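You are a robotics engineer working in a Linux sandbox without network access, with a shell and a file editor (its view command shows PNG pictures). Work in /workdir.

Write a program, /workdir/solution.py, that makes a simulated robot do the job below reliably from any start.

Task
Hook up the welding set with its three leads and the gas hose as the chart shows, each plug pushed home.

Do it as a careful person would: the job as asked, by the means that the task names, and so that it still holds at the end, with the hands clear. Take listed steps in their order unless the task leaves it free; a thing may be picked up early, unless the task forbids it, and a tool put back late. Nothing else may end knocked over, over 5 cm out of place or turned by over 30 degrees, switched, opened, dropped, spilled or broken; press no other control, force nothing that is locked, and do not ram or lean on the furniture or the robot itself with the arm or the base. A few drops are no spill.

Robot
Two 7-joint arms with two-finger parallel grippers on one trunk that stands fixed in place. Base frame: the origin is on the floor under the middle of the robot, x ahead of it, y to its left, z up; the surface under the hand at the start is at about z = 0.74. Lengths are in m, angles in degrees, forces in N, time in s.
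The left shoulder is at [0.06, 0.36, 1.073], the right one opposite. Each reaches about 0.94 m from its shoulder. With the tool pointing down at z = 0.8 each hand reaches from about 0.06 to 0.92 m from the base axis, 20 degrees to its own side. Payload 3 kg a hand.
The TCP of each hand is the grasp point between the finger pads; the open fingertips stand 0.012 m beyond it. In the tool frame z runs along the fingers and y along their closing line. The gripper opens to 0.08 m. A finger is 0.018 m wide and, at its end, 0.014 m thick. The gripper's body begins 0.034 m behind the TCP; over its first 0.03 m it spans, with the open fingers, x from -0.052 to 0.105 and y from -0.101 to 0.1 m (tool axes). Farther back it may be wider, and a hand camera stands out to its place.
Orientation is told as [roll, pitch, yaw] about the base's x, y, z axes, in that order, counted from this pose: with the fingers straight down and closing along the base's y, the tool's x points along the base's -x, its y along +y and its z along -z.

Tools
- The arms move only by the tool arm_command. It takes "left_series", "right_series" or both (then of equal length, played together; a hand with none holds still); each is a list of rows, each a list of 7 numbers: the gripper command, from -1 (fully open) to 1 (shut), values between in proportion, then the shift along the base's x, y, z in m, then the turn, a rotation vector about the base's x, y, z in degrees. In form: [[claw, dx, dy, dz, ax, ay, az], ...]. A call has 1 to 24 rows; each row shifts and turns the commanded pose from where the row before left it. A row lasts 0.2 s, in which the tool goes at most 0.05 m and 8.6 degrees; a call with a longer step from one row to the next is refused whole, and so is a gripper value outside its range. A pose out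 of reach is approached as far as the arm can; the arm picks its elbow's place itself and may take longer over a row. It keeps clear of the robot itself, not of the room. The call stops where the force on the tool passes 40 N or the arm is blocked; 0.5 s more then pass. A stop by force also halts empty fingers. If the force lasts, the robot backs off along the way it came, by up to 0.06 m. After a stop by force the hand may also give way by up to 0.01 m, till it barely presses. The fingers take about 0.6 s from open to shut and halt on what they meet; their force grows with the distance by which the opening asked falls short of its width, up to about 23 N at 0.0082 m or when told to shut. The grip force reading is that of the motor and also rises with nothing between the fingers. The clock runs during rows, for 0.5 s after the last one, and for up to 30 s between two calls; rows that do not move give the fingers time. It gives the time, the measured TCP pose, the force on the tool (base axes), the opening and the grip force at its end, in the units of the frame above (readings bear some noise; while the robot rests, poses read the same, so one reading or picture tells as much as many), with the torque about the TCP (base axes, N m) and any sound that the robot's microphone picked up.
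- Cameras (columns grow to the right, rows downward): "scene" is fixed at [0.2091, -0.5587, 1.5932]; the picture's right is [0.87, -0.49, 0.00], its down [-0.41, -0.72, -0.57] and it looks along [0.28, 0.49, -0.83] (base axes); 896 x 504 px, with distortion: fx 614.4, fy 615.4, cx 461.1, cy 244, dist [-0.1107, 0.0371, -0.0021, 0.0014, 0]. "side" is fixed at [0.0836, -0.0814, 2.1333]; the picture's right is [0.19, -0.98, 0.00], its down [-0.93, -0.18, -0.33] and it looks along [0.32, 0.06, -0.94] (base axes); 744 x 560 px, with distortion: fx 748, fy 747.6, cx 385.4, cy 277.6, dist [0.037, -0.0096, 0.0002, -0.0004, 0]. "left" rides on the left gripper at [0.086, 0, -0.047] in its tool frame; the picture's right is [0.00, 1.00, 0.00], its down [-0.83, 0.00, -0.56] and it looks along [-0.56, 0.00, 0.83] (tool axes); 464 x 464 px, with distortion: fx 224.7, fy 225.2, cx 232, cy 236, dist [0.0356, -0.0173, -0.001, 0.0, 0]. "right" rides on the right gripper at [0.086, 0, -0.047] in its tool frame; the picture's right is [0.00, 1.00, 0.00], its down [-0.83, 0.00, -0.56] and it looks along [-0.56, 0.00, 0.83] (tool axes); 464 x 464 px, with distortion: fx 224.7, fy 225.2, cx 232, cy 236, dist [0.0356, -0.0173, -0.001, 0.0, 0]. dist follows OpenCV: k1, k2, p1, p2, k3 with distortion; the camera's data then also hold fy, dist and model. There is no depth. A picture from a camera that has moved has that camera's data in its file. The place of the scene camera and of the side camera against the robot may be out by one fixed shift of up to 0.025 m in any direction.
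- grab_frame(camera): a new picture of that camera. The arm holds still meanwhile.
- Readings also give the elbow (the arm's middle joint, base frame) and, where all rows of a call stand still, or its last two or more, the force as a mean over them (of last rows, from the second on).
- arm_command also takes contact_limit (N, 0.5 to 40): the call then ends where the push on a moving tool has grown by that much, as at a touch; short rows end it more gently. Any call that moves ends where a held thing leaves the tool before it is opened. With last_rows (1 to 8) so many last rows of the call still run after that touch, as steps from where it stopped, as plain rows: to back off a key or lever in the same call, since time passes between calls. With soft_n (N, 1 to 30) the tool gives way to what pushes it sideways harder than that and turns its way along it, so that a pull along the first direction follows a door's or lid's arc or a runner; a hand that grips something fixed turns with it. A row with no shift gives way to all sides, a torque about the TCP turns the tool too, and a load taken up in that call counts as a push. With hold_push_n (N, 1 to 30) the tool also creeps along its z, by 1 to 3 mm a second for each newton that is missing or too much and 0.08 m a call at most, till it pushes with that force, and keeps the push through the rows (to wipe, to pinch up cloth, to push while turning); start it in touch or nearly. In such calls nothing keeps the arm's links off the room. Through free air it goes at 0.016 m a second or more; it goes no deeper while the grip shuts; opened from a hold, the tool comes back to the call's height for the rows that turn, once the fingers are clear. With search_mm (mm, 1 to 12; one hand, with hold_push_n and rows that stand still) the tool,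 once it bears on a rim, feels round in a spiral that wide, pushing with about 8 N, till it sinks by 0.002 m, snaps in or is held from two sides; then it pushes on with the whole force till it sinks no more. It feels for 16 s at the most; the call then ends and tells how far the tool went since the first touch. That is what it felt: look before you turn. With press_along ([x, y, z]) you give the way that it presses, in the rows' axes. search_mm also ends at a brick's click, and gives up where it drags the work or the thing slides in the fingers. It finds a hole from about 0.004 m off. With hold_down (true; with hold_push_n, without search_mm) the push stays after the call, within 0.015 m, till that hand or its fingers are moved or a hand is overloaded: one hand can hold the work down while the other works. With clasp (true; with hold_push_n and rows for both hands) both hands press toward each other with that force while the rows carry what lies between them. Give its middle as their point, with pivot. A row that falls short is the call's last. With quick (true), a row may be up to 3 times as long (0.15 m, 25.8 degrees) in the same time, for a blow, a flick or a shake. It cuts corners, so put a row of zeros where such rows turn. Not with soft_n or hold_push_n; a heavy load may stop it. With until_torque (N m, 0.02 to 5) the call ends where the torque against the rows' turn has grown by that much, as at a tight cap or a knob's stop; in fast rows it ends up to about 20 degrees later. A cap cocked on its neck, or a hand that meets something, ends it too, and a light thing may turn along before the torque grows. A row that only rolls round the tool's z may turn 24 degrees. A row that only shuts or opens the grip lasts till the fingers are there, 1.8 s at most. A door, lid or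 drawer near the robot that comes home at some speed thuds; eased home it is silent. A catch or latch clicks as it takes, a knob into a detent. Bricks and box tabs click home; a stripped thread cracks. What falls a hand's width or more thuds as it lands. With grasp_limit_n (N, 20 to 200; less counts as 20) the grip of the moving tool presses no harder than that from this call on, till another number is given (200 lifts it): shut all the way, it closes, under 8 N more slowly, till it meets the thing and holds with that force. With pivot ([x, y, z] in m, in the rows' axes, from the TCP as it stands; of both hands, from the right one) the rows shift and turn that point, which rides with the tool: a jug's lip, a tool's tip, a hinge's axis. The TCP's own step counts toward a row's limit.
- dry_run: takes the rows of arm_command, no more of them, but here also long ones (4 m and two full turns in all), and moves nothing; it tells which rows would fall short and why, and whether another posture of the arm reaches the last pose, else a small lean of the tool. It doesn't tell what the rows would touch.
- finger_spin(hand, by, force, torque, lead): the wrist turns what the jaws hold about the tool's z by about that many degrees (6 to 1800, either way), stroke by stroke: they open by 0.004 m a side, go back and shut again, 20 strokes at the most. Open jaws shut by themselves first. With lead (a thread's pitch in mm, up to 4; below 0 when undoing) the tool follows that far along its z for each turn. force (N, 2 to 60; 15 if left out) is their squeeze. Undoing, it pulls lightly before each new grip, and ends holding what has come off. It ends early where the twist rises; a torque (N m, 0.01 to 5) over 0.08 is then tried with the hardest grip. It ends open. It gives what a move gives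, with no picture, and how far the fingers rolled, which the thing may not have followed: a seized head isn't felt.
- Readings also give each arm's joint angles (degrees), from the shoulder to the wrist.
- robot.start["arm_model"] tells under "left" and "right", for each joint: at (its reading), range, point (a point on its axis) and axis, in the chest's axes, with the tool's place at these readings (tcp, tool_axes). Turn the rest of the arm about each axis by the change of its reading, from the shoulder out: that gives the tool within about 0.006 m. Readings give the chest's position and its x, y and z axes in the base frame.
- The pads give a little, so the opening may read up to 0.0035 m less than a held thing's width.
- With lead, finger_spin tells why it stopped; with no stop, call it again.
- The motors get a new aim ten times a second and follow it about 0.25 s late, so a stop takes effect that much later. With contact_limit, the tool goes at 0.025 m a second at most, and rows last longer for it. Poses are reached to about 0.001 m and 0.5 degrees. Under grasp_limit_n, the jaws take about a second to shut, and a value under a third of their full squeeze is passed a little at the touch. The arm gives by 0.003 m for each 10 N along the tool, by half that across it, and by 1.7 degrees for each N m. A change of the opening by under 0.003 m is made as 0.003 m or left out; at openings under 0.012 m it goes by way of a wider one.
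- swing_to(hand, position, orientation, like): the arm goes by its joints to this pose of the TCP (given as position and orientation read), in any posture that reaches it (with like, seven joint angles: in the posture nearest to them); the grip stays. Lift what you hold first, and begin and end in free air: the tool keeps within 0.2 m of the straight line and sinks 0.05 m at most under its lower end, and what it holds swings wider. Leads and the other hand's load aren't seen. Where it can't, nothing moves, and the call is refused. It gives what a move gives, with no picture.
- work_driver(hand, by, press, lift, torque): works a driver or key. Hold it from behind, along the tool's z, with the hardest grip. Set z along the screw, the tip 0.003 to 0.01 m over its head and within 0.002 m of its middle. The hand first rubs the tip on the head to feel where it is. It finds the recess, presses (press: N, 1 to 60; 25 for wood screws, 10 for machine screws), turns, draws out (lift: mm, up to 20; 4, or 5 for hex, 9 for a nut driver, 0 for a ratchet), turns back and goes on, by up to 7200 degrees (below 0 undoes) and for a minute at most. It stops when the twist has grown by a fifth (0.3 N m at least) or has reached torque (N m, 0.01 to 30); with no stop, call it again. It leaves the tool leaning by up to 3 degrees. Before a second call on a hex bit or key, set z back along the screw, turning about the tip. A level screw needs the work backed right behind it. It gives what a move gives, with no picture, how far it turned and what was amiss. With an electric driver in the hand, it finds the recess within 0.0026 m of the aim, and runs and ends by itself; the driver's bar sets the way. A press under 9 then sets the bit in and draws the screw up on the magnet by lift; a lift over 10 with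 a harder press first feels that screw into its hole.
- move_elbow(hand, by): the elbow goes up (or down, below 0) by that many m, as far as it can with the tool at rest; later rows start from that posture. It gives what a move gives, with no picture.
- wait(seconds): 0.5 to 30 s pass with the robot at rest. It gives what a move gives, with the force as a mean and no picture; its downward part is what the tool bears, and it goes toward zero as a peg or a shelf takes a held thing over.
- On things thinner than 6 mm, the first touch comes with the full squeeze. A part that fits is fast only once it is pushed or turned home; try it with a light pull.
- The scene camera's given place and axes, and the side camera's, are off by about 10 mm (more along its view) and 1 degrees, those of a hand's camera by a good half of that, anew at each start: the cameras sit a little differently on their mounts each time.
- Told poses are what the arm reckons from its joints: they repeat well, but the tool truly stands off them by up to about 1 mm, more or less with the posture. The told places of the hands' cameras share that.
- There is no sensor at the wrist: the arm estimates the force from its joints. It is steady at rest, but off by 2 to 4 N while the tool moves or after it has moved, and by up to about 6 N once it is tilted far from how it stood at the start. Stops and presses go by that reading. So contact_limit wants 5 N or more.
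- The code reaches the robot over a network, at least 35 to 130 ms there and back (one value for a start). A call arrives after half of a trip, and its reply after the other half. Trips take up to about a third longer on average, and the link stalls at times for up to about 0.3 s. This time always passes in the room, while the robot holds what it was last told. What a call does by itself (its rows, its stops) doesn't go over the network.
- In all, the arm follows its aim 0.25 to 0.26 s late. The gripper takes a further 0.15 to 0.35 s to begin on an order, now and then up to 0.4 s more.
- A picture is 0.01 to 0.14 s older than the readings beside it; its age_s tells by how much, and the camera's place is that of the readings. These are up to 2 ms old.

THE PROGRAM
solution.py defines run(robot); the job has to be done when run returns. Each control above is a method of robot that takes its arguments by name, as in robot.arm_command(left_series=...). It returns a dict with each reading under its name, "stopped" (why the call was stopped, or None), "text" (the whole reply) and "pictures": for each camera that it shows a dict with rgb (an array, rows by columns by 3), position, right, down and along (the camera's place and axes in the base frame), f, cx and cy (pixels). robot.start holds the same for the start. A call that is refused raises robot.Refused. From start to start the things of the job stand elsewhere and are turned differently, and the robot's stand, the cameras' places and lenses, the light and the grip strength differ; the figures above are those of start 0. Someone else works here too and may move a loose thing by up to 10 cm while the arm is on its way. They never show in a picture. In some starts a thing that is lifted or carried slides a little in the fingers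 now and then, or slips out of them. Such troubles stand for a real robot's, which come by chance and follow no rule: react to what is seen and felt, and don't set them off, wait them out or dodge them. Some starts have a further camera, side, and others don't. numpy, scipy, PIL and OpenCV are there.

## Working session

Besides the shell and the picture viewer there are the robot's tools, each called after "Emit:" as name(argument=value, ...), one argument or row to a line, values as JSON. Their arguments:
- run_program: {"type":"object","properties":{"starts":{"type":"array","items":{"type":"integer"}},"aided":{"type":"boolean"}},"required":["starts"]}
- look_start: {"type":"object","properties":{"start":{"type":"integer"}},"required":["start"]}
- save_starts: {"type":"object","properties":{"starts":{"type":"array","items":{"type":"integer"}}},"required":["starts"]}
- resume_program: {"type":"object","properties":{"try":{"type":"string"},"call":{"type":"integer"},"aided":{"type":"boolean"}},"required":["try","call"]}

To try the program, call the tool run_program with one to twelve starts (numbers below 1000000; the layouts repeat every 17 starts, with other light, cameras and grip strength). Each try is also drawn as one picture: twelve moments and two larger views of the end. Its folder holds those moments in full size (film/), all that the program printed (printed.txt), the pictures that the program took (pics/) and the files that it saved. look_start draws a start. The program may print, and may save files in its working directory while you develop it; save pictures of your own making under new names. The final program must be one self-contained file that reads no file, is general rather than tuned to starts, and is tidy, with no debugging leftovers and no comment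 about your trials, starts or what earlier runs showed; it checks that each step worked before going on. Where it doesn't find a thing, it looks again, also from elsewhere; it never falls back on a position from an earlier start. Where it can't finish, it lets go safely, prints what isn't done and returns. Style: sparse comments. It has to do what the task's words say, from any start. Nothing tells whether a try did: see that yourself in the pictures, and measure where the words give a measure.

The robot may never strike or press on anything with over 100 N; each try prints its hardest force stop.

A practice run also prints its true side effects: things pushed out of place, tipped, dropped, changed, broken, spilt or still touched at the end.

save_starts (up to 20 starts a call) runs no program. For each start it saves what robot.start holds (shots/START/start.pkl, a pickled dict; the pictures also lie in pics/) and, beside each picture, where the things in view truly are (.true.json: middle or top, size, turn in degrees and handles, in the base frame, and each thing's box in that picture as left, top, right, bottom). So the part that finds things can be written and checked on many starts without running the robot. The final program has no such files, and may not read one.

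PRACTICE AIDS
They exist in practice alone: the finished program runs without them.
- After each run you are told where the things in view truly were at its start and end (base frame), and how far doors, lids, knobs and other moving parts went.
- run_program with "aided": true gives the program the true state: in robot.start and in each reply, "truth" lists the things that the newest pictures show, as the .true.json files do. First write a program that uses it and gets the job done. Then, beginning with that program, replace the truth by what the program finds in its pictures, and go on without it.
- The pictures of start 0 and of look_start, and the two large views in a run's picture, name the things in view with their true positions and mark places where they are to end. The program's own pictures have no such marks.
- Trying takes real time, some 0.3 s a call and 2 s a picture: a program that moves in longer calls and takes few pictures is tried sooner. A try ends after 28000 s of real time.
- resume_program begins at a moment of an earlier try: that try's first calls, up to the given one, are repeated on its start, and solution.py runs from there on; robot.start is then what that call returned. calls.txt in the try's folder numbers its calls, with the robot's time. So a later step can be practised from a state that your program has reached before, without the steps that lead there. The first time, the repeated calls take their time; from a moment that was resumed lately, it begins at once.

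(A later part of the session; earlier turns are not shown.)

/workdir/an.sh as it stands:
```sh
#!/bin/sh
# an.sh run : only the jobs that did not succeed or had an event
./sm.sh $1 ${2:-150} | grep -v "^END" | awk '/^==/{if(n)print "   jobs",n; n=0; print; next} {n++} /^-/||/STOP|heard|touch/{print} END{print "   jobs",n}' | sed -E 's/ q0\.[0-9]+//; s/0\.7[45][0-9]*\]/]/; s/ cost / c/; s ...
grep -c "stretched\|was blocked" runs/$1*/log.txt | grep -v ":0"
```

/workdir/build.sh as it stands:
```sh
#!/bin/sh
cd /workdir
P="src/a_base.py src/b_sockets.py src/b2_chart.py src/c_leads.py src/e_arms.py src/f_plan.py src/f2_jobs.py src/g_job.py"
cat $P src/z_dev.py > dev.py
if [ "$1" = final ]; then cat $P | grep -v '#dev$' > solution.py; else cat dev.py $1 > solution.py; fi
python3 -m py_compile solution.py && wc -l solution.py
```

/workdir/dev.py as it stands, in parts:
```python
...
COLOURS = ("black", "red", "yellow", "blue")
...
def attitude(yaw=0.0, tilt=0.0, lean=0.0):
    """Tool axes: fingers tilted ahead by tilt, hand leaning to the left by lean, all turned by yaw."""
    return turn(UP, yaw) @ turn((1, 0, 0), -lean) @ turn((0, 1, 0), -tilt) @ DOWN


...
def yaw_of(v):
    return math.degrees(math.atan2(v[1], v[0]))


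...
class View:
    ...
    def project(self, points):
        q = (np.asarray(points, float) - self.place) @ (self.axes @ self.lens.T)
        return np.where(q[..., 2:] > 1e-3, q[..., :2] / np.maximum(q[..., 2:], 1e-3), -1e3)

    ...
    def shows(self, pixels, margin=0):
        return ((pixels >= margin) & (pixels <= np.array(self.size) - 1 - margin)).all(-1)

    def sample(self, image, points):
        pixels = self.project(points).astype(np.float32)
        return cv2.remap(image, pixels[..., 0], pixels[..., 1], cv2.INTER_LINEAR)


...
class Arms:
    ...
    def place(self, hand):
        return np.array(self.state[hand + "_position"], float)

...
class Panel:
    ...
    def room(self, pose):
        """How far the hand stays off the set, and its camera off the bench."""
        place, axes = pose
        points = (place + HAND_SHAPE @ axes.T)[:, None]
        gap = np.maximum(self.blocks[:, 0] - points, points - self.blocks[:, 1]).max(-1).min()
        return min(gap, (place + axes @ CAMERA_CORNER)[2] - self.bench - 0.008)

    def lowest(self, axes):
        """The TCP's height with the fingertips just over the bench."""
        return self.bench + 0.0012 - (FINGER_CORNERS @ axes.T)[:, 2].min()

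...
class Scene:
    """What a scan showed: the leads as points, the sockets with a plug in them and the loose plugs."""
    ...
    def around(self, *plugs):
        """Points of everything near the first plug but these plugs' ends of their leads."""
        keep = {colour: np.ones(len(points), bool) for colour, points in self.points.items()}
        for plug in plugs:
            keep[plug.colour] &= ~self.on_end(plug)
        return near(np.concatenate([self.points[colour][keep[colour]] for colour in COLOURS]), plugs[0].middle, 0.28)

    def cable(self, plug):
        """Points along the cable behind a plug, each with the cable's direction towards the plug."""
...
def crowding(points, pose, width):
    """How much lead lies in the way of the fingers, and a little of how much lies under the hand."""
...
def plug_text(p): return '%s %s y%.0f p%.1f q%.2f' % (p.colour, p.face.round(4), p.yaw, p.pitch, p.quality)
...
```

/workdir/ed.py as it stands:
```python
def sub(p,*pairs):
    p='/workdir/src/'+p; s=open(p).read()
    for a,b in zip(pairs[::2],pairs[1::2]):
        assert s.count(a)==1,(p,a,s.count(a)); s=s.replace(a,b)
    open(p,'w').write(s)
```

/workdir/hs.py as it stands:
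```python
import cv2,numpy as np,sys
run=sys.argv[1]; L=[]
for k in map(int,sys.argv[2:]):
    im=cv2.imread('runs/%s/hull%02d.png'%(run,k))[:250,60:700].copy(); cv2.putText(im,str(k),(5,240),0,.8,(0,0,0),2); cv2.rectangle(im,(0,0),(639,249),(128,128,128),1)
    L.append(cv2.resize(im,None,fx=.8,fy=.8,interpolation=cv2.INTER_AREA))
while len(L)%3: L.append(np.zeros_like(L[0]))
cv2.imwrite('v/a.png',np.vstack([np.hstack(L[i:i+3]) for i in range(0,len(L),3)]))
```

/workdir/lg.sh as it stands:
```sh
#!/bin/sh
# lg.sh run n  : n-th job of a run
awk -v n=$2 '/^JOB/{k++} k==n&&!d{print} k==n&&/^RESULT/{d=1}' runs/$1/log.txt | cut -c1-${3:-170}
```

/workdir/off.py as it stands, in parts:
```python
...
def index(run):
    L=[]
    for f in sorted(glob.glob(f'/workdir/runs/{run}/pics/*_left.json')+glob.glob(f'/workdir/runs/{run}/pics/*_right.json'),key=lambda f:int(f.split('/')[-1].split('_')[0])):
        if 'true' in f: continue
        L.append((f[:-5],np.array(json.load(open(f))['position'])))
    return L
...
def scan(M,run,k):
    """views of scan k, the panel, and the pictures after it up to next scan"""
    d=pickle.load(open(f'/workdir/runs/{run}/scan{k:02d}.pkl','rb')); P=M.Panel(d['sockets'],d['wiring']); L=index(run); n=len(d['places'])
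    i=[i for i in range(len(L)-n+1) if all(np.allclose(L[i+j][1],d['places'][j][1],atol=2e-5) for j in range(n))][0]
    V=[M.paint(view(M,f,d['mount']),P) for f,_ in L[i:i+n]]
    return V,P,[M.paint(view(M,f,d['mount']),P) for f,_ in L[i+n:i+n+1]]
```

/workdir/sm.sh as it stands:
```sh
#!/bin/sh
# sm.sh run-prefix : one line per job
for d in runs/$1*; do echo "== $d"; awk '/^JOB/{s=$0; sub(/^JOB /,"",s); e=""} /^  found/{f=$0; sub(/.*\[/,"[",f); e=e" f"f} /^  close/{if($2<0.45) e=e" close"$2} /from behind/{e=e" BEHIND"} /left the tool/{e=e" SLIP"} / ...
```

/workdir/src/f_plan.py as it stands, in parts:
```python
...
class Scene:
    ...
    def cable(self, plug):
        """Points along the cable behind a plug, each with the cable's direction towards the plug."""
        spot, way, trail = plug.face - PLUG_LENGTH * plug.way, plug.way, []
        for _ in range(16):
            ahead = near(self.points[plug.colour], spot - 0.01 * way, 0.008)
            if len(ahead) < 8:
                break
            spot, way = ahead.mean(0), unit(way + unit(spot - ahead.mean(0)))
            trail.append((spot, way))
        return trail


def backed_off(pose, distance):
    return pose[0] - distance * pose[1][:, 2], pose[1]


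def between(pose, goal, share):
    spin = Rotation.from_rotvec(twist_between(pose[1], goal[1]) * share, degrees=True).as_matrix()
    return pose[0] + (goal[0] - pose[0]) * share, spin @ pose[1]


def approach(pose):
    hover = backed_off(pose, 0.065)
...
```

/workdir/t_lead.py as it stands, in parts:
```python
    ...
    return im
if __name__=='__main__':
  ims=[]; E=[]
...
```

```bash
cd /workdir && python3 hs.py 031_start67 4 5 6 13 14 15 16 18 24; python3 - <<'E'
import cv2,numpy as np
a=cv2.imread('v/a.png')
L=[cv2.resize(cv2.imread('runs/031_start67/scan%02d.jpg'%k)[:200,330:586],None,fx=2,fy=2,interpolation=cv2.INTER_CUBIC) for k in (4,14,24)]
cv2.imwrite('v/a.png',np.vstack([a,np.hstack(L)]))
E
./lg.sh 031_start67 16 150
```

```text
JOB right yellow [ 0.6205 -0.1596  0.7618] y31 p1.6 q0.83->4 cost 6.90 tilt 18 b37 twist 0 w 0.039 rise 0.034
     t916.1 r [ 0.5703 -0.1895  0.8296] [0.0, -19.7, 30.8] F [-1.4, -0.3, 1.8] o 0.0396 0.1  
  close 0.66
     t918.6 r [ 0.5814 -0.1828  0.7916] [0.0, -19.7, 30.8] F [-1.8, 0.6, 1.3] o 0.0396 0.1  
     t920.7 r [ 0.5883 -0.1788  0.7694] [0.1, -19.7, 31.1] F [-2.0, -2.1, 2.9] o 0.0396 0.0  
     t922.5 r [ 0.5861 -0.1776  0.7669] [0.3, -19.5, 31.5] F [-6.6, 1.0, 0.1] o 0.0184 34.6  
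     t930.3 r [ 0.6206 -0.1087  0.7982] [-0.3, -18.1, -0.3] F [-0.5, -0.6, 0.3] o 0.0178 35.1  
     t931.3 r [ 0.6189 -0.1078  0.7972] [-0.3, -18.1, -0.3] F [-0.3, -1.1, -0.4] o 0.0178 35.4  
     t933.1 r [ 0.6219 -0.1068  0.7974] [0.4, -17.9, 0.0] F [-0.5, -1.1, 0.4] o 0.0178 35.2  
     t951.7 r [ 0.6395 -0.1076  0.8068] [-1.6, -18.3, 1.2] F [-7.5, 2.2, -3.6] o 0.0178 34.9  ['the right tool went since the first touch: [-0.0003, -
  found yellow right [ 3.3 -0.4  9.3]
     t952.7 r [ 0.6398 -0.1074  0.8067] [-1.4, -18.5, 0.9] F [-10.0, 0.6, -1.5] o 0.0178 35.4  
     t953.7 r [ 0.6398 -0.1074  0.8067] [-1.4, -18.5, 0.9] F [-10.0, 0.3, -1.7] o 0.0178 35.3  
  from behind
     t956.0 r [ 0.64   -0.1075  0.8064] [-1.4, -18.6, 0.9] F [-1.1, -1.9, -2.6] o 0.0328 0.1  
     t958.2 r [ 0.6095 -0.1095  0.7965] [0.3, -17.2, -0.1] F [0.9, -2.3, 1.6] o 0.0328 0.0  
     t959.4 r [ 0.607  -0.1073  0.7959] [-0.1, -18.0, 0.0] F [0.3, -2.7, 1.6] o 0.0328 0.2  
     t961.8 r [ 0.6066 -0.1068  0.796 ] [-0.1, -18.0, 0.0] F [-0.1, -3.3, 1.6] o 0.0092 0.5  
     t963.2 r [ 0.6139 -0.107   0.7962] [-0.1, -18.0, 0.0] F [-0.2, -3.4, 2.0] o 0.0092 0.7  
     t964.6 r [ 0.6164 -0.1073  0.796 ] [-0.1, -18.0, 0.0] F [-0.8, -2.9, 1.3] o 0.0092 0.7  
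     t966.0 r [ 0.6186 -0.1072  0.796 ] [-0.1, -18.0, 0.0] F [-1.8, -2.8, 0.6] o 0.0092 0.8  
     t967.4 r [ 0.6209 -0.1075  0.7967] [-0.1, -18.0, 0.0] F [-2.0, -2.5, -0.1] o 0.0092 0.4  
     t968.9 r [ 0.6237 -0.1071  0.7963] [-0.1, -18.0, 0.0] F [-2.0, -2.8, -0.1] o 0.0092 0.4  
     t970.3 r [ 0.626  -0.1076  0.7962] [-0.1, -18.0, 0.0] F [-2.1, -3.1, -0.3] o 0.0092 0.4  
     t971.7 r [ 0.6283 -0.1074  0.7964] [-0.1, -18.0, 0.0] F [-2.0, -2.4, -0.1] o 0.0092 1.0  
     t973.1 r [ 0.6306 -0.1077  0.7965] [-0.1, -18.0, 0.0] F [-1.8, -2.2, 0.0] o 0.009 0.3  
     t974.5 r [ 0.6334 -0.1069  0.7968] [-0.1, -18.0, 0.0] F [-1.0, -2.3, -0.4] o 0.009 0.1  
     t975.5 r [ 0.6335 -0.1069  0.7968] [-0.1, -18.0, 0.0] F [-0.8, -2.1, -0.2] o 0.009 0.2  
     t977.1 r [ 0.6331 -0.1074  0.7967] [-0.1, -18.0, 0.0] F [-1.2, -2.4, 0.2] o 0.0332 0.1  
     t981.5 r [ 0.6143 -0.1073  0.8829] [-0.1, -18.0, 0.0] F [-2.6, -0.4, 0.1] o 0.0332 0.1  
RESULT 4 False
```

View /workdir/v/a.png

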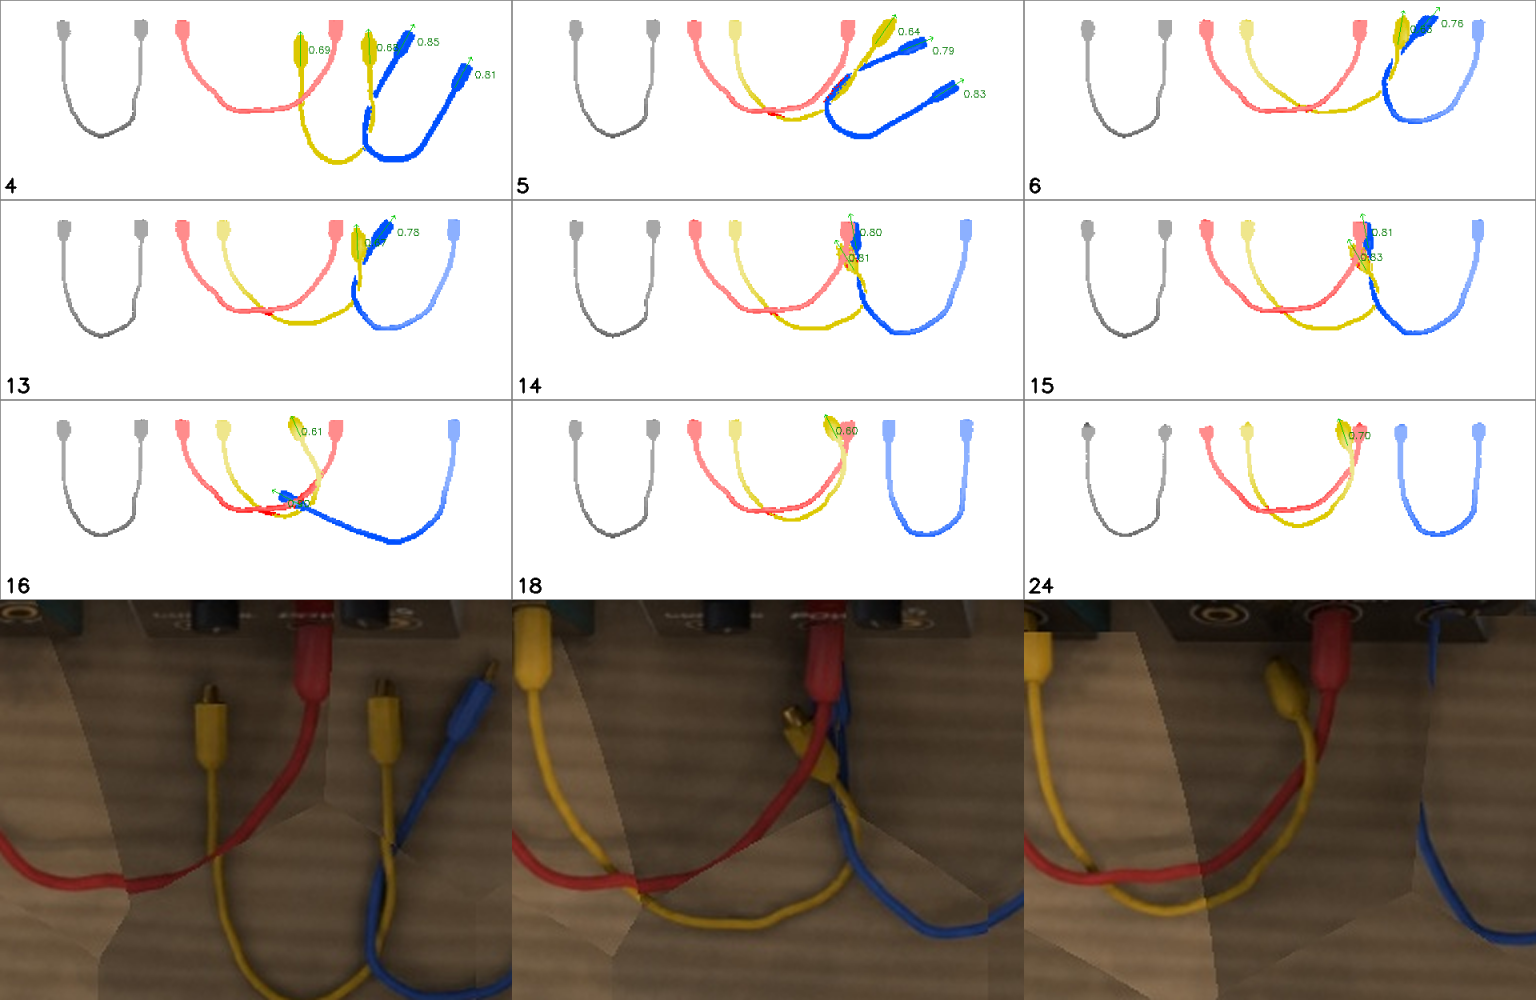

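```bash
cd /workdir
./an.sh 031 140 | awk '/^==/{p=($2!~/start67/)} p' | cut -c1-120;  awk '/^SCAN/{k=$2} k==4&&(/^SCAN/||/^   opt/)' runs/031_start67/log.txt | cut -c1-130; python3 hs.py 031_start54 0 4 5 6 7 8 10 12 14
```

```text
== runs/031_start101
- right yellow [ 0.6639 -0.2354 ] y-8->4 c1.81 t28 b37 rise 0.034 f[-7.3 -5. -0.2]
- left yellow [ 0.6415 -0.2497 ] y-42->4 c0.96 t28 b33 twist 10 rise 0.034 touch
- right TUG yellow [ 0.6416 -0.2507 ] y-43->4 c1.13 t0 at [ 0.55 -0.176 0.755] by [-0.027 -0.048 0.003] to yellow [ 0.63
- right TUG yellow [ 0.5989 -0.2432 ] y-47->4 c1.48 t20 at [ 0.553 -0.197 0.758] by [-0.048 0.027 0.003] to yellow [ 0.5
   jobs 12
== runs/031_start38
- left black [0.5139 0.2683 ] y-2->0 c-0.07 t28 b28 SHORT SHORT SHORT
   jobs 9
== runs/031_start41
   jobs 8
== runs/031_start42
- right TUG yellow [ 0.5719 -0.0489 ] y14->3 c1.26 t20 at [ 0.509 -0.065 0.757] by [-0.074 0.042 0.003] to yellow [ 0.50
   jobs 9
== runs/031_start45
- right TUG yellow [ 0.455 -0.17 0.75 ] y-33->4 c1.20 t20 at [ 0.339 -0.089 ] by [-0.026 0.015 0.003] to yellow [ 0.4539
- right TUG yellow [ 0.4126 -0.1316 0.75 ] y-41->4 c1.82 t0 at [ 0.318 -0.057 ] by [ 0.026 -0.015 0.003] to yellow [ 0.4
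   jobs 10
== runs/031_start46
- left blue [ 0.4291 -0.149 ] y29->6 c-0.23 t28 b28 f[-11.1 1.4 -2.5]
- left red [0.4636 0.2226 ] y43->2 c-0.45 t28 b28 f[-13.4 -1.7 -4.9]
- left TUG black [0.4664 0.1702 0.7749] y-28 p-9.3->0 c1.58 t0 at [0.395 0.21 0.789] by [-0.042 0.074 0.003] to black [0
- left TUG black [0.4163 0.202 ] y-53->1 c0.55 t0 at [0.378 0.25 0.76 ] by [0.028 0.048 0.003] to black [0.4629 0.2754 0
- left TUG yellow [0.4648 0.0128 ] y-22->4 c1.03 t0 at [0.318 0.104 0.755] by [-0.03 0. 0.003] to yellow [0.4572 0.0686 
   jobs 13
== runs/031_start53
- right blue [ 0.528 -0.231 ] y16->6 c-0.60 t28 b28 SHORT SHORT
- left red [0.4986 0.0406 ] y44->2 c-0.57 t28 b28 touch f[-21.2 -2.5 3.9]
- right TUG yellow [ 0.5547 -0.0921 ] y-32->3 c1.86 t0 at [ 0.484 -0.051 0.755] by [-0.015 0.026 0.003] to yellow [ 0.55
   jobs 11
== runs/031_start54
- right TUG yellow [ 0.5051 -0.0384 ] y32->3 c1.29 t0 at [ 0.404 -0.105 0.755] by [0.042 0.074 0.003] to yellow [ 0.5672
- right yellow [ 0.5697 -0.1533 0.7858] y14 p4.8->4 c1.39 t28 b28 f[3.8 1.9 4.2] SLIP BEHIND
- right TUG yellow [ 0.5844 -0.0708 0.7777] y43 p-15.6->4 c2.14 t0 at [ 0.518 -0.142 0.798] by [-0.042 0.074 0.003] to y
- right TUG yellow [ 0.5042 -0.0212 0.7685] y80 p-20.8->4 c2.01 t20 at [ 0.486 -0.116 0.812] by [-0.015 0.026 0.003] to 
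- left yellow [ 0.4987 -0.0207 ] y84 p-33.6->4 c3.42 t28 b28
- left TUG yellow [ 0.4977 -0.021 ] y86 p-34.4->4 c3.54 t0 at [ 0.493 -0.087 0.803] by [-0.085 0. 0.003] to yellow [ 0.4
- left TUG yellow [ 0.49 -0.0424 ] y73 p-24.3->4 c3.38 t20 at [ 0.472 -0.098 0.783] by [-0.074 0.042 0.003] to yellow [ 
   jobs 15
== runs/031_start84
- right TUG yellow [ 0.6657 -0.2343 ] y-11->4 c1.54 t0 at [ 0.605 -0.225 0.761] by [-0.026 0.015 0.003] to yellow [ 0.63
- right yellow [ 0.6454 -0.1997 ] y4 p-6.6->4 c1.69 t28 b37 rise 0.034 SLIP
- left yellow [ 0.6457 -0.1954 ] y5 p0.4->4 c1.38 t28 b37 twist -10 rise 0.034 SLIP
- right TUG yellow [ 0.6168 -0.2259 ] y-44->4 c1.59 t20 at [ 0.571 -0.181 0.757] by [-0.055 0. 0.003] to yellow [ 0.5784
- left TUG yellow [ 0.5549 -0.2249 ] y-58->4 c2.30 t20 at [ 0.519 -0.171 0.757] by [-0.026 0.015 0.003] to yellow [ 0.55
   jobs 13
runs/031_start38/log.txt:1
SCAN 4 t 356.4 plugged [0, 1, 2, 5]
   opt yellow [ 0.6319 -0.1153  0.7509] y-0 p0.0 q0.69->3 cost 0.30 tilt 28 b28 twist 0 w 0.027 rise 0.003
   opt yellow [ 0.6358 -0.222   0.7509] y2 p0.0 q0.68->4 cost 0.43 tilt 28 b28 twist 0 w 0.027 rise 0.034
   opt blue [ 0.5929 -0.3751  0.7499] y-28 p0.0 q0.81->7 cost 0.44 tilt 28 b28 twist 0 w 0.037 rise 0.003
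   opt blue [ 0.6443 -0.2855  0.7499] y-29 p0.0 q0.85->6 cost 0.60 tilt 28 b28 twist 0 w 0.037 rise 0.003
```

View /workdir/v/a.png

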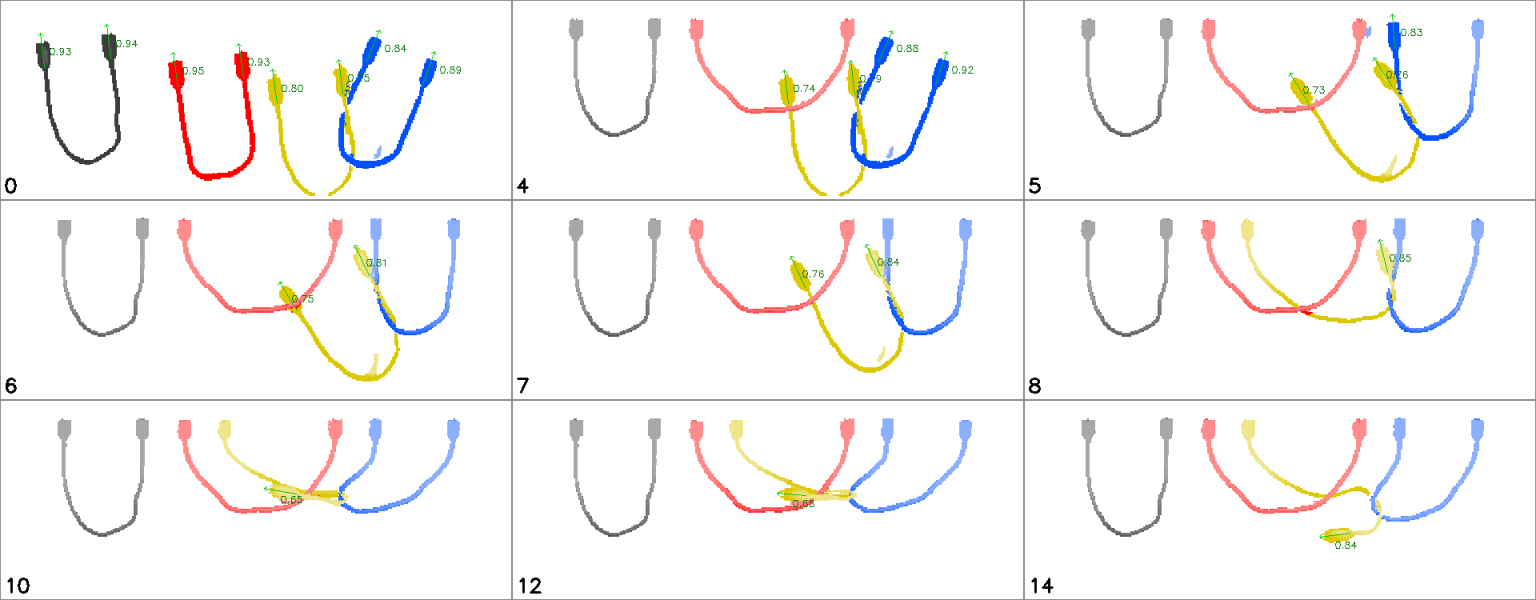

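```bash
cd /workdir && cat t_plan.py off.py; ls runs/031_start54/pics | head -5; ls runs/031_start54/pics | wc -l; ls -d runs/02[789]* runs/03* | sed 's/.*start//' | awk '{printf "%s:%d ", $1, $1%17}'; df -h /workdir | tail -1
```

```text
import off, dev as M, numpy as np, sys, time
run,k=sys.argv[1],int(sys.argv[2]); V,P,_=off.scan(M,run,k); t=time.time()
sc=M.Scene(V,P); t1=time.time()
J=M.Planner(sc,P,M.Counter()).jobs([]); print(len(sc.loose),len(J),t1-t,time.time()-t1); M.log_jobs(J)
import os; os.environ['run_offline']='1'
import glob,json,pickle,numpy as np,cv2
def index(run):
    L=[]
    for f in sorted(glob.glob(f'/workdir/runs/{run}/pics/*_left.json')+glob.glob(f'/workdir/runs/{run}/pics/*_right.json'),key=lambda f:int(f.split('/')[-1].split('_')[0])):
        if 'true' in f: continue
        L.append((f[:-5],np.array(json.load(open(f))['position'])))
    return L
def view(M,f,mount):
    d=json.load(open(f+'.json')); d['rgb']=cv2.imread(f+'.png')[:,:,::-1]; h=f.split('_')[-1]
    v=M.View(d,h,mount[h]); v.file=f; return v
def scan(M,run,k):
    """views of scan k, the panel, and the pictures after it up to next scan"""
    d=pickle.load(open(f'/workdir/runs/{run}/scan{k:02d}.pkl','rb')); P=M.Panel(d['sockets'],d['wiring']); L=index(run); n=len(d['places'])
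    i=[i for i in range(len(L)-n+1) if all(np.allclose(L[i+j][1],d['places'][j][1],atol=2e-5) for j in range(n))][0]
    V=[M.paint(view(M,f,d['mount']),P) for f,_ in L[i:i+n]]
    return V,P,[M.paint(view(M,f,d['mount']),P) for f,_ in L[i+n:i+n+1]]
000_left.json
000_left.png
000_right.json
000_right.png
000_scene.json
378
12:12 14:14 8:8 9:9 0:0 13:13 15:15 16:16 6:6 7:7 18:1 19:2 20:3 21:4 22:5 28:11 29:12 33:16 35:1 36:2 37:3 39:5 43:9 44:10 48:14 50:16 101:16 38:4 41:7 42:8 45:11 46:12 53:2 54:3 67:16 84:16 /dev/vda        252G  4.9G   77G   7% /
```

```bash
cd /workdir && cat > t_cross.py <<'E'
import off, dev as M, numpy as np, sys, cv2
from scipy.spatial import cKDTree
from multiprocessing import Pool
def shown(views, colour, spot):
    k=M.COLOURS.index(colour); s=[]
    for v in views:
        p=v.project(spot)
        if v.shows(p,2) and p[1]<v.lens[1,2]+M.FINGER_SLOPE*v.focal: s.append(v.leads[int(round(p[1])),int(round(p[0]))])
    return np.array(s)
def one(a):
    run,k=a; V,P,_=off.scan(M,run,k); sc=M.Scene(V,P); out=[]
    for plug in sc.loose:
        for c in M.COLOURS:
            if c==plug.colour: continue
            T=cKDTree(sc.points[c][:,:2])
            tr=[(i,s) for i,(s,_) in enumerate(sc.cable(plug)) if len(T.query_ball_point(s[:2],0.004))>2]
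            if tr:
                txt=[]
                for i,s in tr[:6]:
                    o=sc.points[c][T.query_ball_point(s[:2],0.004)].mean(0)
                    a=shown(V,c,s); b=shown(V,c,o)
                    txt.append('%d:%.2f/%.2f dz%.0f'%(i,a[:,M.COLOURS.index(c)].mean(),b[:,M.COLOURS.index(plug.colour)].mean(),1000*(s[2]-o[2])))
                out.append('%s %s y%.2f x %s  %s'%(run[4:],plug.colour,plug.face[1],c,' '.join(txt)))
    im=cv2.imread('runs/%s/scan%02d.jpg'%(run,k))[:270,130:640].copy(); cv2.putText(im,run[9:],(5,260),0,.8,(255,255,255),2)
    return out,im
if __name__=='__main__':
    R=[(r,0) for r in sys.argv[1:]]
    res=Pool(4).map(one,R); L=[]
    for o,im in res:
        print('\n'.join(o)) if o else None
        if o: L.append(im)
    while len(L)%3: L.append(np.zeros_like(L[0]))
    cv2.imwrite('v/a.png',np.vstack([np.hstack(L[i:i+3]) for i in range(0,len(L),3)]))
E
python3 t_cross.py 028_start0 030_start35 030_start36 030_start37 031_start38 030_start39 028_start6 031_start41 031_start42 030_start43 030_start44 031_start45 031_start46 028_start13 030_start48 028_start15 031_start67 031_start84 031_start54
```

```text
start35 red y0.01 x yellow  15:0.27/0.52 dz-2
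start35 yellow y0.07 x red  0:0.00/0.65 dz4 1:0.00/0.46 dz7
start36 black y0.05 x red  0:0.39/0.00 dz-13
start36 black y0.15 x red  0:0.33/0.67 dz-1
start36 red y0.04 x black  6:0.00/0.75 dz6 7:0.00/0.57 dz10 8:0.00/0.50 dz15 9:0.00/0.50 dz17 10:0.00/0.50 dz20 11:0.00/0.50 dz23
start36 red y0.14 x black  7:0.00/0.67 dz9 8:0.00/0.33 dz16 9:0.00/0.33 dz18 10:0.00/0.33 dz21 11:0.00/0.33 dz24 12:0.00/0.33 dz28
start37 yellow y-0.13 x blue  8:0.00/0.20 dz-26 9:0.00/0.20 dz-19
start38 black y0.17 x red  0:0.60/0.00 dz-7 1:0.40/0.00 dz-7 2:0.40/0.60 dz-1 3:0.40/0.60 dz0
start38 red y0.19 x black  4:0.00/0.60 dz5 5:0.00/0.60 dz4 6:0.00/0.60 dz8 8:0.00/0.70 dz12 9:0.00/0.40 dz14
start39 red y0.14 x yellow  1:0.00/0.50 dz8 2:0.00/0.50 dz5 13:0.00/0.50 dz7
start39 yellow y-0.01 x red  15:0.25/0.50 dz-0
start39 yellow y0.08 x red  4:0.13/0.63 dz1 5:0.50/0.36 dz-4 6:0.53/0.13 dz-5 7:0.11/0.50 dz1 12:0.00/0.00 dz-85 13:0.00/0.00 dz-84
start42 black y0.09 x red  0:0.50/0.50 dz0 1:0.33/0.67 dz1 2:0.00/0.80 dz3
start42 red y0.12 x black  4:0.00/0.50 dz8 5:0.00/0.38 dz9 6:0.00/0.46 dz12 7:0.00/0.30 dz12 8:0.00/0.33 dz15
start43 black y0.21 x red  15:0.00/0.50 dz10
start43 red y0.18 x black  5:0.33/0.07 dz-6
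start46 black y0.28 x red  5:0.00/0.25 dz8 6:0.00/0.17 dz8
start46 black y0.19 x yellow  4:0.00/0.00 dz-74 5:0.00/0.00 dz-60
start46 red y0.36 x black  13:0.05/0.67 dz2 14:0.20/0.12 dz-6 15:0.33/0.61 dz0
start13 black y0.30 x red  1:0.00/0.50 dz5 2:0.00/0.36 dz2
start13 red y0.24 x black  7:0.17/0.67 dz1 8:0.33/0.50 dz-1 11:0.17/0.67 dz2 12:0.17/0.51 dz-1 13:0.10/0.50 dz-9
start48 yellow y0.14 x red  13:0.17/0.00 dz-9 14:1.00/0.00 dz-5 15:0.00/0.53 dz2
start54 yellow y-0.13 x blue  3:0.00/0.79 dz2 9:0.00/0.20 dz-19
```

View /workdir/v/a.png

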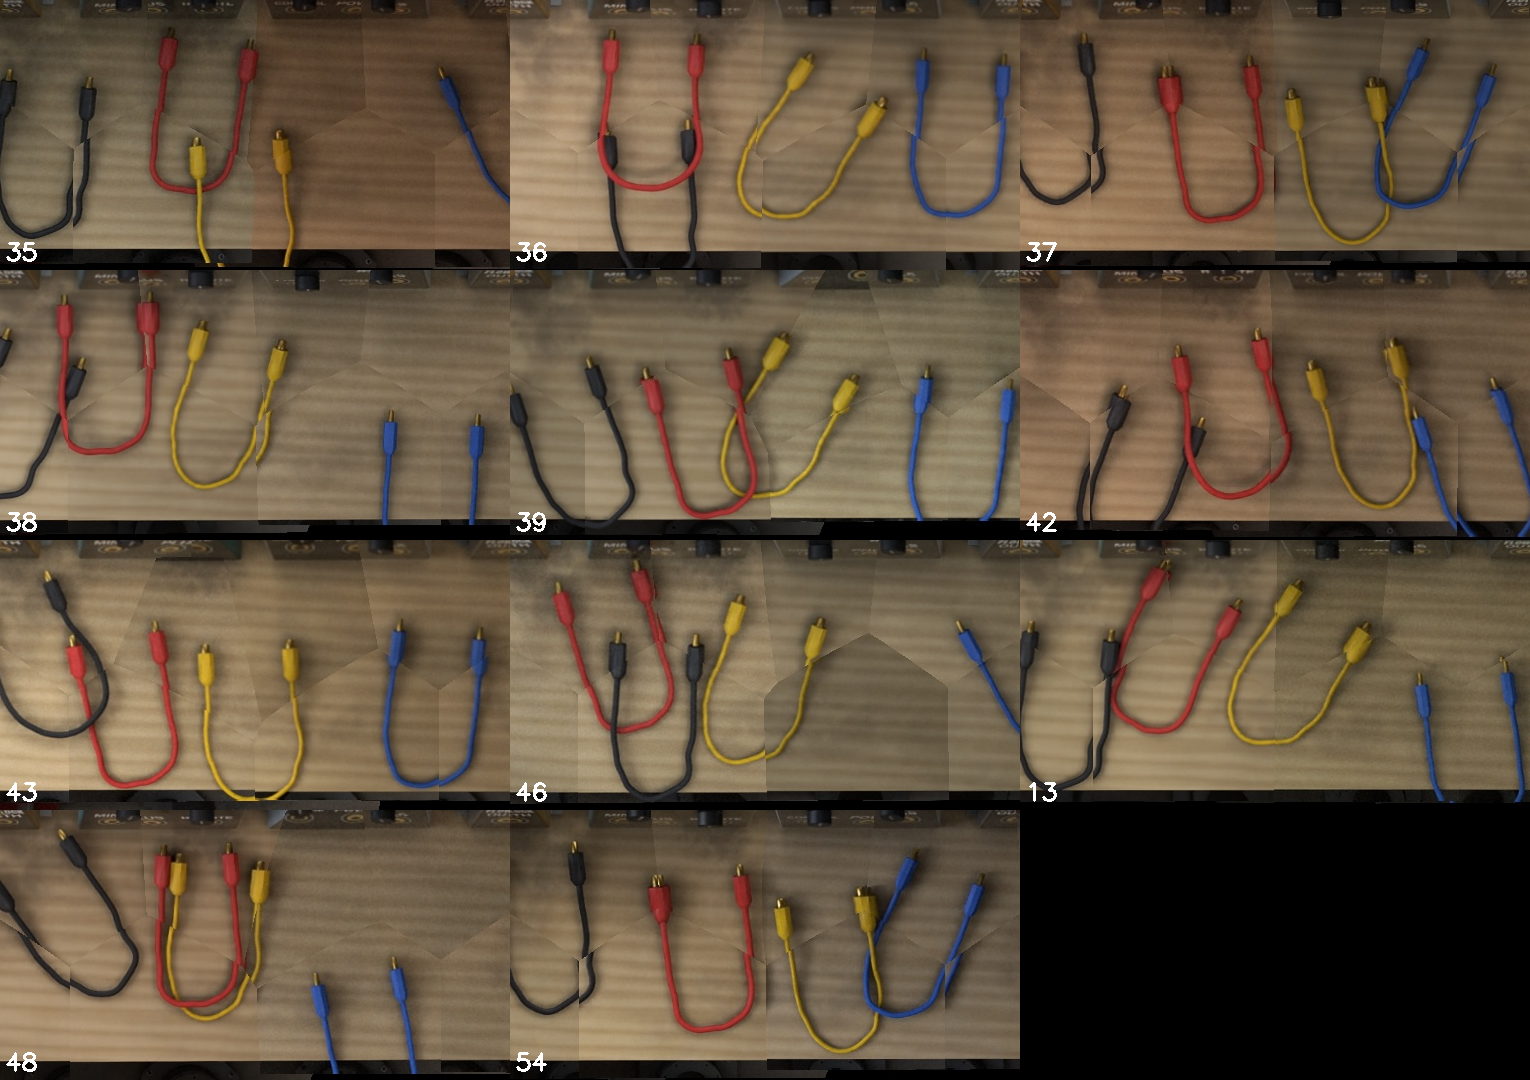

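```bash
cd /workdir && grep -B7 -A4 "was blocked\|stretched" runs/031_start38/log.txt | cut -c1-260 | sed -E 's/F \[[^]]*\] //; s/out of reach, approached as far as the arm can//' | tail -13; cat src/x_1.py; cat > t_tug.py <<'E'
import off, dev as M, numpy as np, sys
run,k=sys.argv[1],int(sys.argv[2]); V,P,_=off.scan(M,run,k)
sc=M.Scene(V,P)
for p in sc.loose:
    print(M.plug_text(p)); rest=sc.around(p)
    for i,(s,w) in enumerate(sc.cable(p)):
        if i%2:
            for tilt in (0,20):
                axes=M.attitude((M.yaw_of(w)+90)%180-90,tilt); place=s-0.006*axes[:,2]; pose=(np.array([*place[:2],max(place[2],P.lowest(axes))]),axes)
                print(i,s.round(3),w.round(2),tilt,'crowd %.2f room %.3f'%(M.crowding(rest,pose,0.022),P.room(pose)))
E
python3 t_tug.py 031_start67 24
```

```text
   opt TUG yellow [ 0.4972 -0.0825  0.7494] y-9 p0.0 q0.85->4 cost 1.17 tilt 0 at [ 0.359 -0.062  0.754] by [ 0.015 -0.026  0.003] to yellow [ 0.5136 -0.0842  0.7494] y1 p0.0 q0.00
   dry right ['row 1, 2, 3, 4, 5, 6, 7, 8, 9 (row 1: joint 4 at its end (1 is at the shoulder); short by 0.126 m and 14.0 degrees; another posture of the arm reaches the last pose)']
   dry right ["row 1, 2, 3, 4, 5, 6, 7, 8, 9 (row 1: the arm would meet the robot's body; short by 0.112 m and 10.0 degrees; another posture of the arm reaches the last pose)"]
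   dry right ['row 1, 2, 3, 4, 5, 6 (row 1: joint 2, 4 at its end (1 is at the shoulder); short by 0.149 m and 13.0 degrees; another posture of the arm reaches the last pose)']
   dry right ['row 1, 2, 3, 4, 5 (row 1: joint 2, 4 at its end (1 is at the shoulder); short by 0.085 m and 6.0 degrees; another posture of the arm reaches the last pose)']
   dry right ['row 1, 2, 3, 4, 5, 6 (row 1: joint 2, 4 at its end (1 is at the shoulder); short by 0.115 m and 13.0 degrees; another posture of the arm reaches the last pose)']
   dry right ['row 1, 2, 3, 4, 5, 6, 7, 8, 9 (row 1: joint 4 at its end (1 is at the shoulder); short by 0.128 m and 15.0 degrees; another posture of the arm reaches the last pose)']
   dry left ['row 8 (row 8: the arm is stretched; short by 0.023 m and 0.0 degrees; another posture of the arm reaches the last pose)']
   dry right ["row 1, 2, 3, 4, 5, 6, 7, 8, 9 (row 1: the arm would meet the robot's body; short by 0.11 m and 11.0 degrees; another posture of the arm reaches the last pose)"]
   dry right ["row 1, 2, 3, 4, 5, 6, 7, 8, 9 (row 1: the arm would meet the robot's body; short by 0.113 m and 11.0 degrees; another posture of the arm reaches the last pose)"]
   dry left []
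   dry left []

def resume(robot, run, k=0):
    d=pickle.load(open('/workdir/runs/%s/scan%02d.pkl'%(run,k),'rb')); A=Arms(robot); A.mount=d['mount']
    for h in HANDS: A.claw[h]=1.0 if A.state[h+'_finger_force']>10 else 1-A.opening(h)/0.04
    return A,Panel(d['sockets'],d['wiring'])
def truth(robot,name):
    T={}
    for c in ('side','scene'):
        try:
            for t in robot.grab_frame(camera=c)['truth']:
                if t['name']==name+' plug': T[tuple(t['centre'])]=(t['centre'],t['yaw'],t['tilt'])
        except robot.Refused: pass
    return list(T.values())
yellow [ 0.6545 -0.1407  0.7509] y19 p-36.8 q0.70
1 [ 0.609 -0.157  0.79 ] [ 0.71  0.26 -0.65] 0 crowd 5.35 room 0.001
1 [ 0.609 -0.157  0.79 ] [ 0.71  0.26 -0.65] 20 crowd 5.25 room 0.012
3 [ 0.594 -0.159  0.796] [ 0.91  0.12 -0.39] 0 crowd 2.15 room 0.019
3 [ 0.594 -0.159  0.796] [ 0.91  0.12 -0.39] 20 crowd 2.32 room 0.038
5 [ 0.579 -0.157  0.791] [ 0.99 -0.07  0.15] 0 crowd 3.38 room 0.031
5 [ 0.579 -0.157  0.791] [ 0.99 -0.07  0.15] 20 crowd 3.05 room 0.052
7 [ 0.564 -0.153  0.78 ] [ 0.86 -0.19  0.48] 0 crowd 4.43 room 0.045
7 [ 0.564 -0.153  0.78 ] [ 0.86 -0.19  0.48] 20 crowd 4.52 room 0.047
9 [ 0.549 -0.144  0.773] [ 0.83 -0.39  0.41] 0 crowd 4.00 room 0.044
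9 [ 0.549 -0.144  0.773] [ 0.83 -0.39  0.41] 20 crowd 4.13 room 0.040
11 [ 0.535 -0.132  0.767] [ 0.76 -0.57  0.31] 0 crowd 4.25 room 0.044
11 [ 0.535 -0.132  0.767] [ 0.76 -0.57  0.31] 20 crowd 4.33 room 0.034
13 [ 0.519 -0.121  0.76 ] [ 0.76 -0.56  0.33] 0 crowd 3.67 room 0.059
13 [ 0.519 -0.121  0.76 ] [ 0.76 -0.56  0.33] 20 crowd 2.88 room 0.027
15 [ 0.509 -0.106  0.754] [ 0.57 -0.76  0.33] 0 crowd 4.00 room 0.055
15 [ 0.509 -0.106  0.754] [ 0.57 -0.76  0.33] 20 crowd 2.97 room 0.021
```

```bash
cd /workdir && python3 - <<'E'
from ed import sub
sub('f_plan.py',
'''            trail.append((spot, way))
        return trail
''','''            trail.append((spot, way))
        return trail

    def pinned(self, plug):
        """The first other lead that lies across the cable behind a plug, and how many steps back."""
        trail = self.cable(plug)
        hidden = [(spot - step * way, way) for spot, way in trail[-1:] for step in (0.008, 0.016)]
        for (steps, (spot, _)), colour in itertools.product(enumerate(trail + hidden), COLOURS):
            over = self.points[colour] - spot
            rises = over[np.hypot(over[:, 0], over[:, 1]) < 0.007, 2]
            if colour != plug.colour and len(rises) > 5 and 0.002 < rises.mean() < 0.028:
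                return colour, steps
        return None, math.inf
''')
E
./build.sh; cat > t_pin.py <<'E'
import off, dev as M, numpy as np, sys, cv2
from multiprocessing import Pool
def one(a):
    run,k=a.split(':'); V,P,_=off.scan(M,run,int(k)); sc=M.Scene(V,P)
    return a[4:]+' '+'; '.join('%s %.2f (%d) under %s %s'%(p.colour,p.face[1],len(sc.cable(p)),*sc.pinned(p)) for p in sc.loose if sc.pinned(p)[0])
if __name__=='__main__': print('\n'.join(Pool(4).map(one,sys.argv[1:])))
E
python3 t_pin.py 030_start35:0 030_start36:0 031_start38:0 030_start39:0 031_start42:0 030_start43:0 031_start46:0 028_start13:0 030_start48:0 030_start37:0 030_start37:4 031_start54:0 031_start54:4 029_start20:0 029_start20:4 031_start67:0 031_start67:4 031_start84:0 031_start84:4 031_start101:0 031_start101:4 030_start50:4 029_start33:4 028_start16:4
```

```text
1196 solution.py
start35:0 red 0.01 (16) under yellow 15
start36:0 black 0.05 (11) under red 0; black 0.15 (10) under red 0
start38:0 black 0.17 (16) under red 0; red 0.19 (16) under black 3
start39:0 yellow -0.01 (16) under red 16; yellow 0.08 (16) under red 4
start42:0 yellow -0.15 (5) under blue 5
start43:0 black 0.21 (16) under red 4; red 0.18 (14) under black 4
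start46:0 red 0.36 (16) under black 14
start13:0 red 0.24 (16) under black 6
start48:0 yellow 0.14 (16) under red 12
start37:0 yellow -0.13 (10) under blue 8; blue -0.18 (7) under yellow 4
start37:4 yellow -0.13 (10) under blue 8; yellow -0.02 (16) under red 0; blue -0.18 (7) under yellow 4
start54:0 yellow -0.13 (10) under blue 4; blue -0.18 (7) under yellow 4
start54:4 yellow -0.13 (10) under blue 3; yellow -0.02 (16) under red 0; blue -0.18 (7) under yellow 4
start20:0 yellow -0.12 (10) under blue 8; blue -0.18 (7) under yellow 4
start20:4 yellow -0.12 (10) under blue 8; yellow -0.02 (16) under red 0; blue -0.18 (7) under yellow 4
start67:0 yellow -0.22 (11) under blue 6; blue -0.29 (8) under yellow 7
start67:4 yellow -0.22 (11) under blue 8; blue -0.29 (8) under yellow 7
start84:0 yellow -0.22 (11) under blue 7; blue -0.28 (8) under yellow 8
start84:4 yellow -0.22 (11) under blue 10; blue -0.28 (8) under yellow 7
start101:0 yellow -0.22 (12) under blue 7; blue -0.28 (8) under yellow 6
start101:4 yellow -0.11 (16) under red 3; yellow -0.22 (12) under blue 7; blue -0.28 (8) under yellow 6
start50:4 yellow -0.22 (11) under blue 7; blue -0.28 (8) under yellow 7
start33:4 yellow -0.22 (12) under blue 7; blue -0.28 (8) under yellow 7
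start16:4 yellow -0.22 (11) under blue 7; blue -0.29 (7) under yellow 7
```

```bash
cd /workdir && cat > t_pin.py <<'E'
import off, dev as M, numpy as np, sys, cv2
from multiprocessing import Pool
def one(a):
    run,k=a.split(':'); V,P,_=off.scan(M,run,int(k)); sc=M.Scene(V,P); out=[]
    for p in sc.loose:
        trail=sc.cable(p); n=len(trail)
        spots=np.array([s for s,_ in trail]+[s-st*w for s,w in trail[-1:] for st in (0.008,0.016)])[None]
        S=sum(v.sample(v.leads,spots)[0] for v in V); own=M.COLOURS.index(p.colour)
        F=S/(S.sum(1,keepdims=True)+1); F[:,own]=0
        if F[:12].max()>0.2: out.append('   %s %.2f n%d %s %s'%(p.colour,p.face[1],n,M.COLOURS[F[:12].max(0).argmax()],''.join('%d'%min(9,f*10) for f in F.max(1))))
    return a[4:]+''.join(out)
if __name__=='__main__': print('\n'.join(Pool(4).map(one,sys.argv[1:])))
E
python3 t_pin.py 030_start35:0 030_start36:0 031_start38:0 030_start39:0 031_start42:0 030_start43:0 031_start46:0 028_start13:0 030_start48:0 030_start37:0 030_start37:4 031_start54:0 031_start54:4 029_start20:0 029_start20:4 031_start67:0 031_start67:4 031_start84:0 031_start84:4 031_start101:0 031_start101:4 030_start50:4 029_start33:4 028_start16:4
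```

```text
start35:0
start36:0   black 0.05 n11 red 3210000000000   black 0.15 n10 red 201200000000
start38:0   black 0.17 n16 red 533311000000000000
start39:0   yellow 0.08 n16 red 000014520000000000
start42:0   black 0.09 n8 red 4200000000   yellow -0.15 n5 blue 0000021
start43:0   red 0.18 n14 black 0000131000000000
start46:0
start13:0   red 0.24 n16 black 000000012101200000
start48:0
start37:0   yellow -0.13 n10 blue 000000000057   blue -0.18 n7 yellow 000000047
start37:4   yellow -0.13 n10 blue 000000000084   yellow -0.02 n16 red 130000000000000000   blue -0.18 n7 yellow 000000048
start54:0   yellow -0.13 n10 blue 000000000058   blue -0.18 n7 yellow 000001244
start54:4   yellow -0.13 n10 blue 000000000088   yellow -0.02 n16 red 220000000000000000   blue -0.18 n7 yellow 000000243
start20:0   yellow -0.12 n10 blue 000000000077   blue -0.18 n7 yellow 000000133
start20:4   yellow -0.12 n10 blue 000000000057   yellow -0.02 n16 red 220000000000000000   blue -0.18 n7 yellow 000000144
start67:0   blue -0.29 n8 yellow 0000001145
start67:4   yellow -0.12 n16 red 102202200000000000   blue -0.29 n8 yellow 0000001158
start84:0   blue -0.28 n8 yellow 0000000145
start84:4   yellow -0.11 n16 red 100202200000000000   blue -0.28 n8 yellow 0000000145
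start101:0   blue -0.28 n8 yellow 0000001146
start101:4   yellow -0.11 n16 red 102202100000000000   blue -0.28 n8 yellow 0000001136
start50:4   yellow -0.11 n16 red 102202100000000000   blue -0.28 n8 yellow 0000000153
start33:4   yellow -0.22 n12 blue 00000000000354   yellow -0.11 n16 red 102201300000000000   blue -0.28 n8 yellow 0000001244
start16:4   yellow -0.11 n16 red 100201200000000000   blue -0.29 n7 yellow 000000026
```

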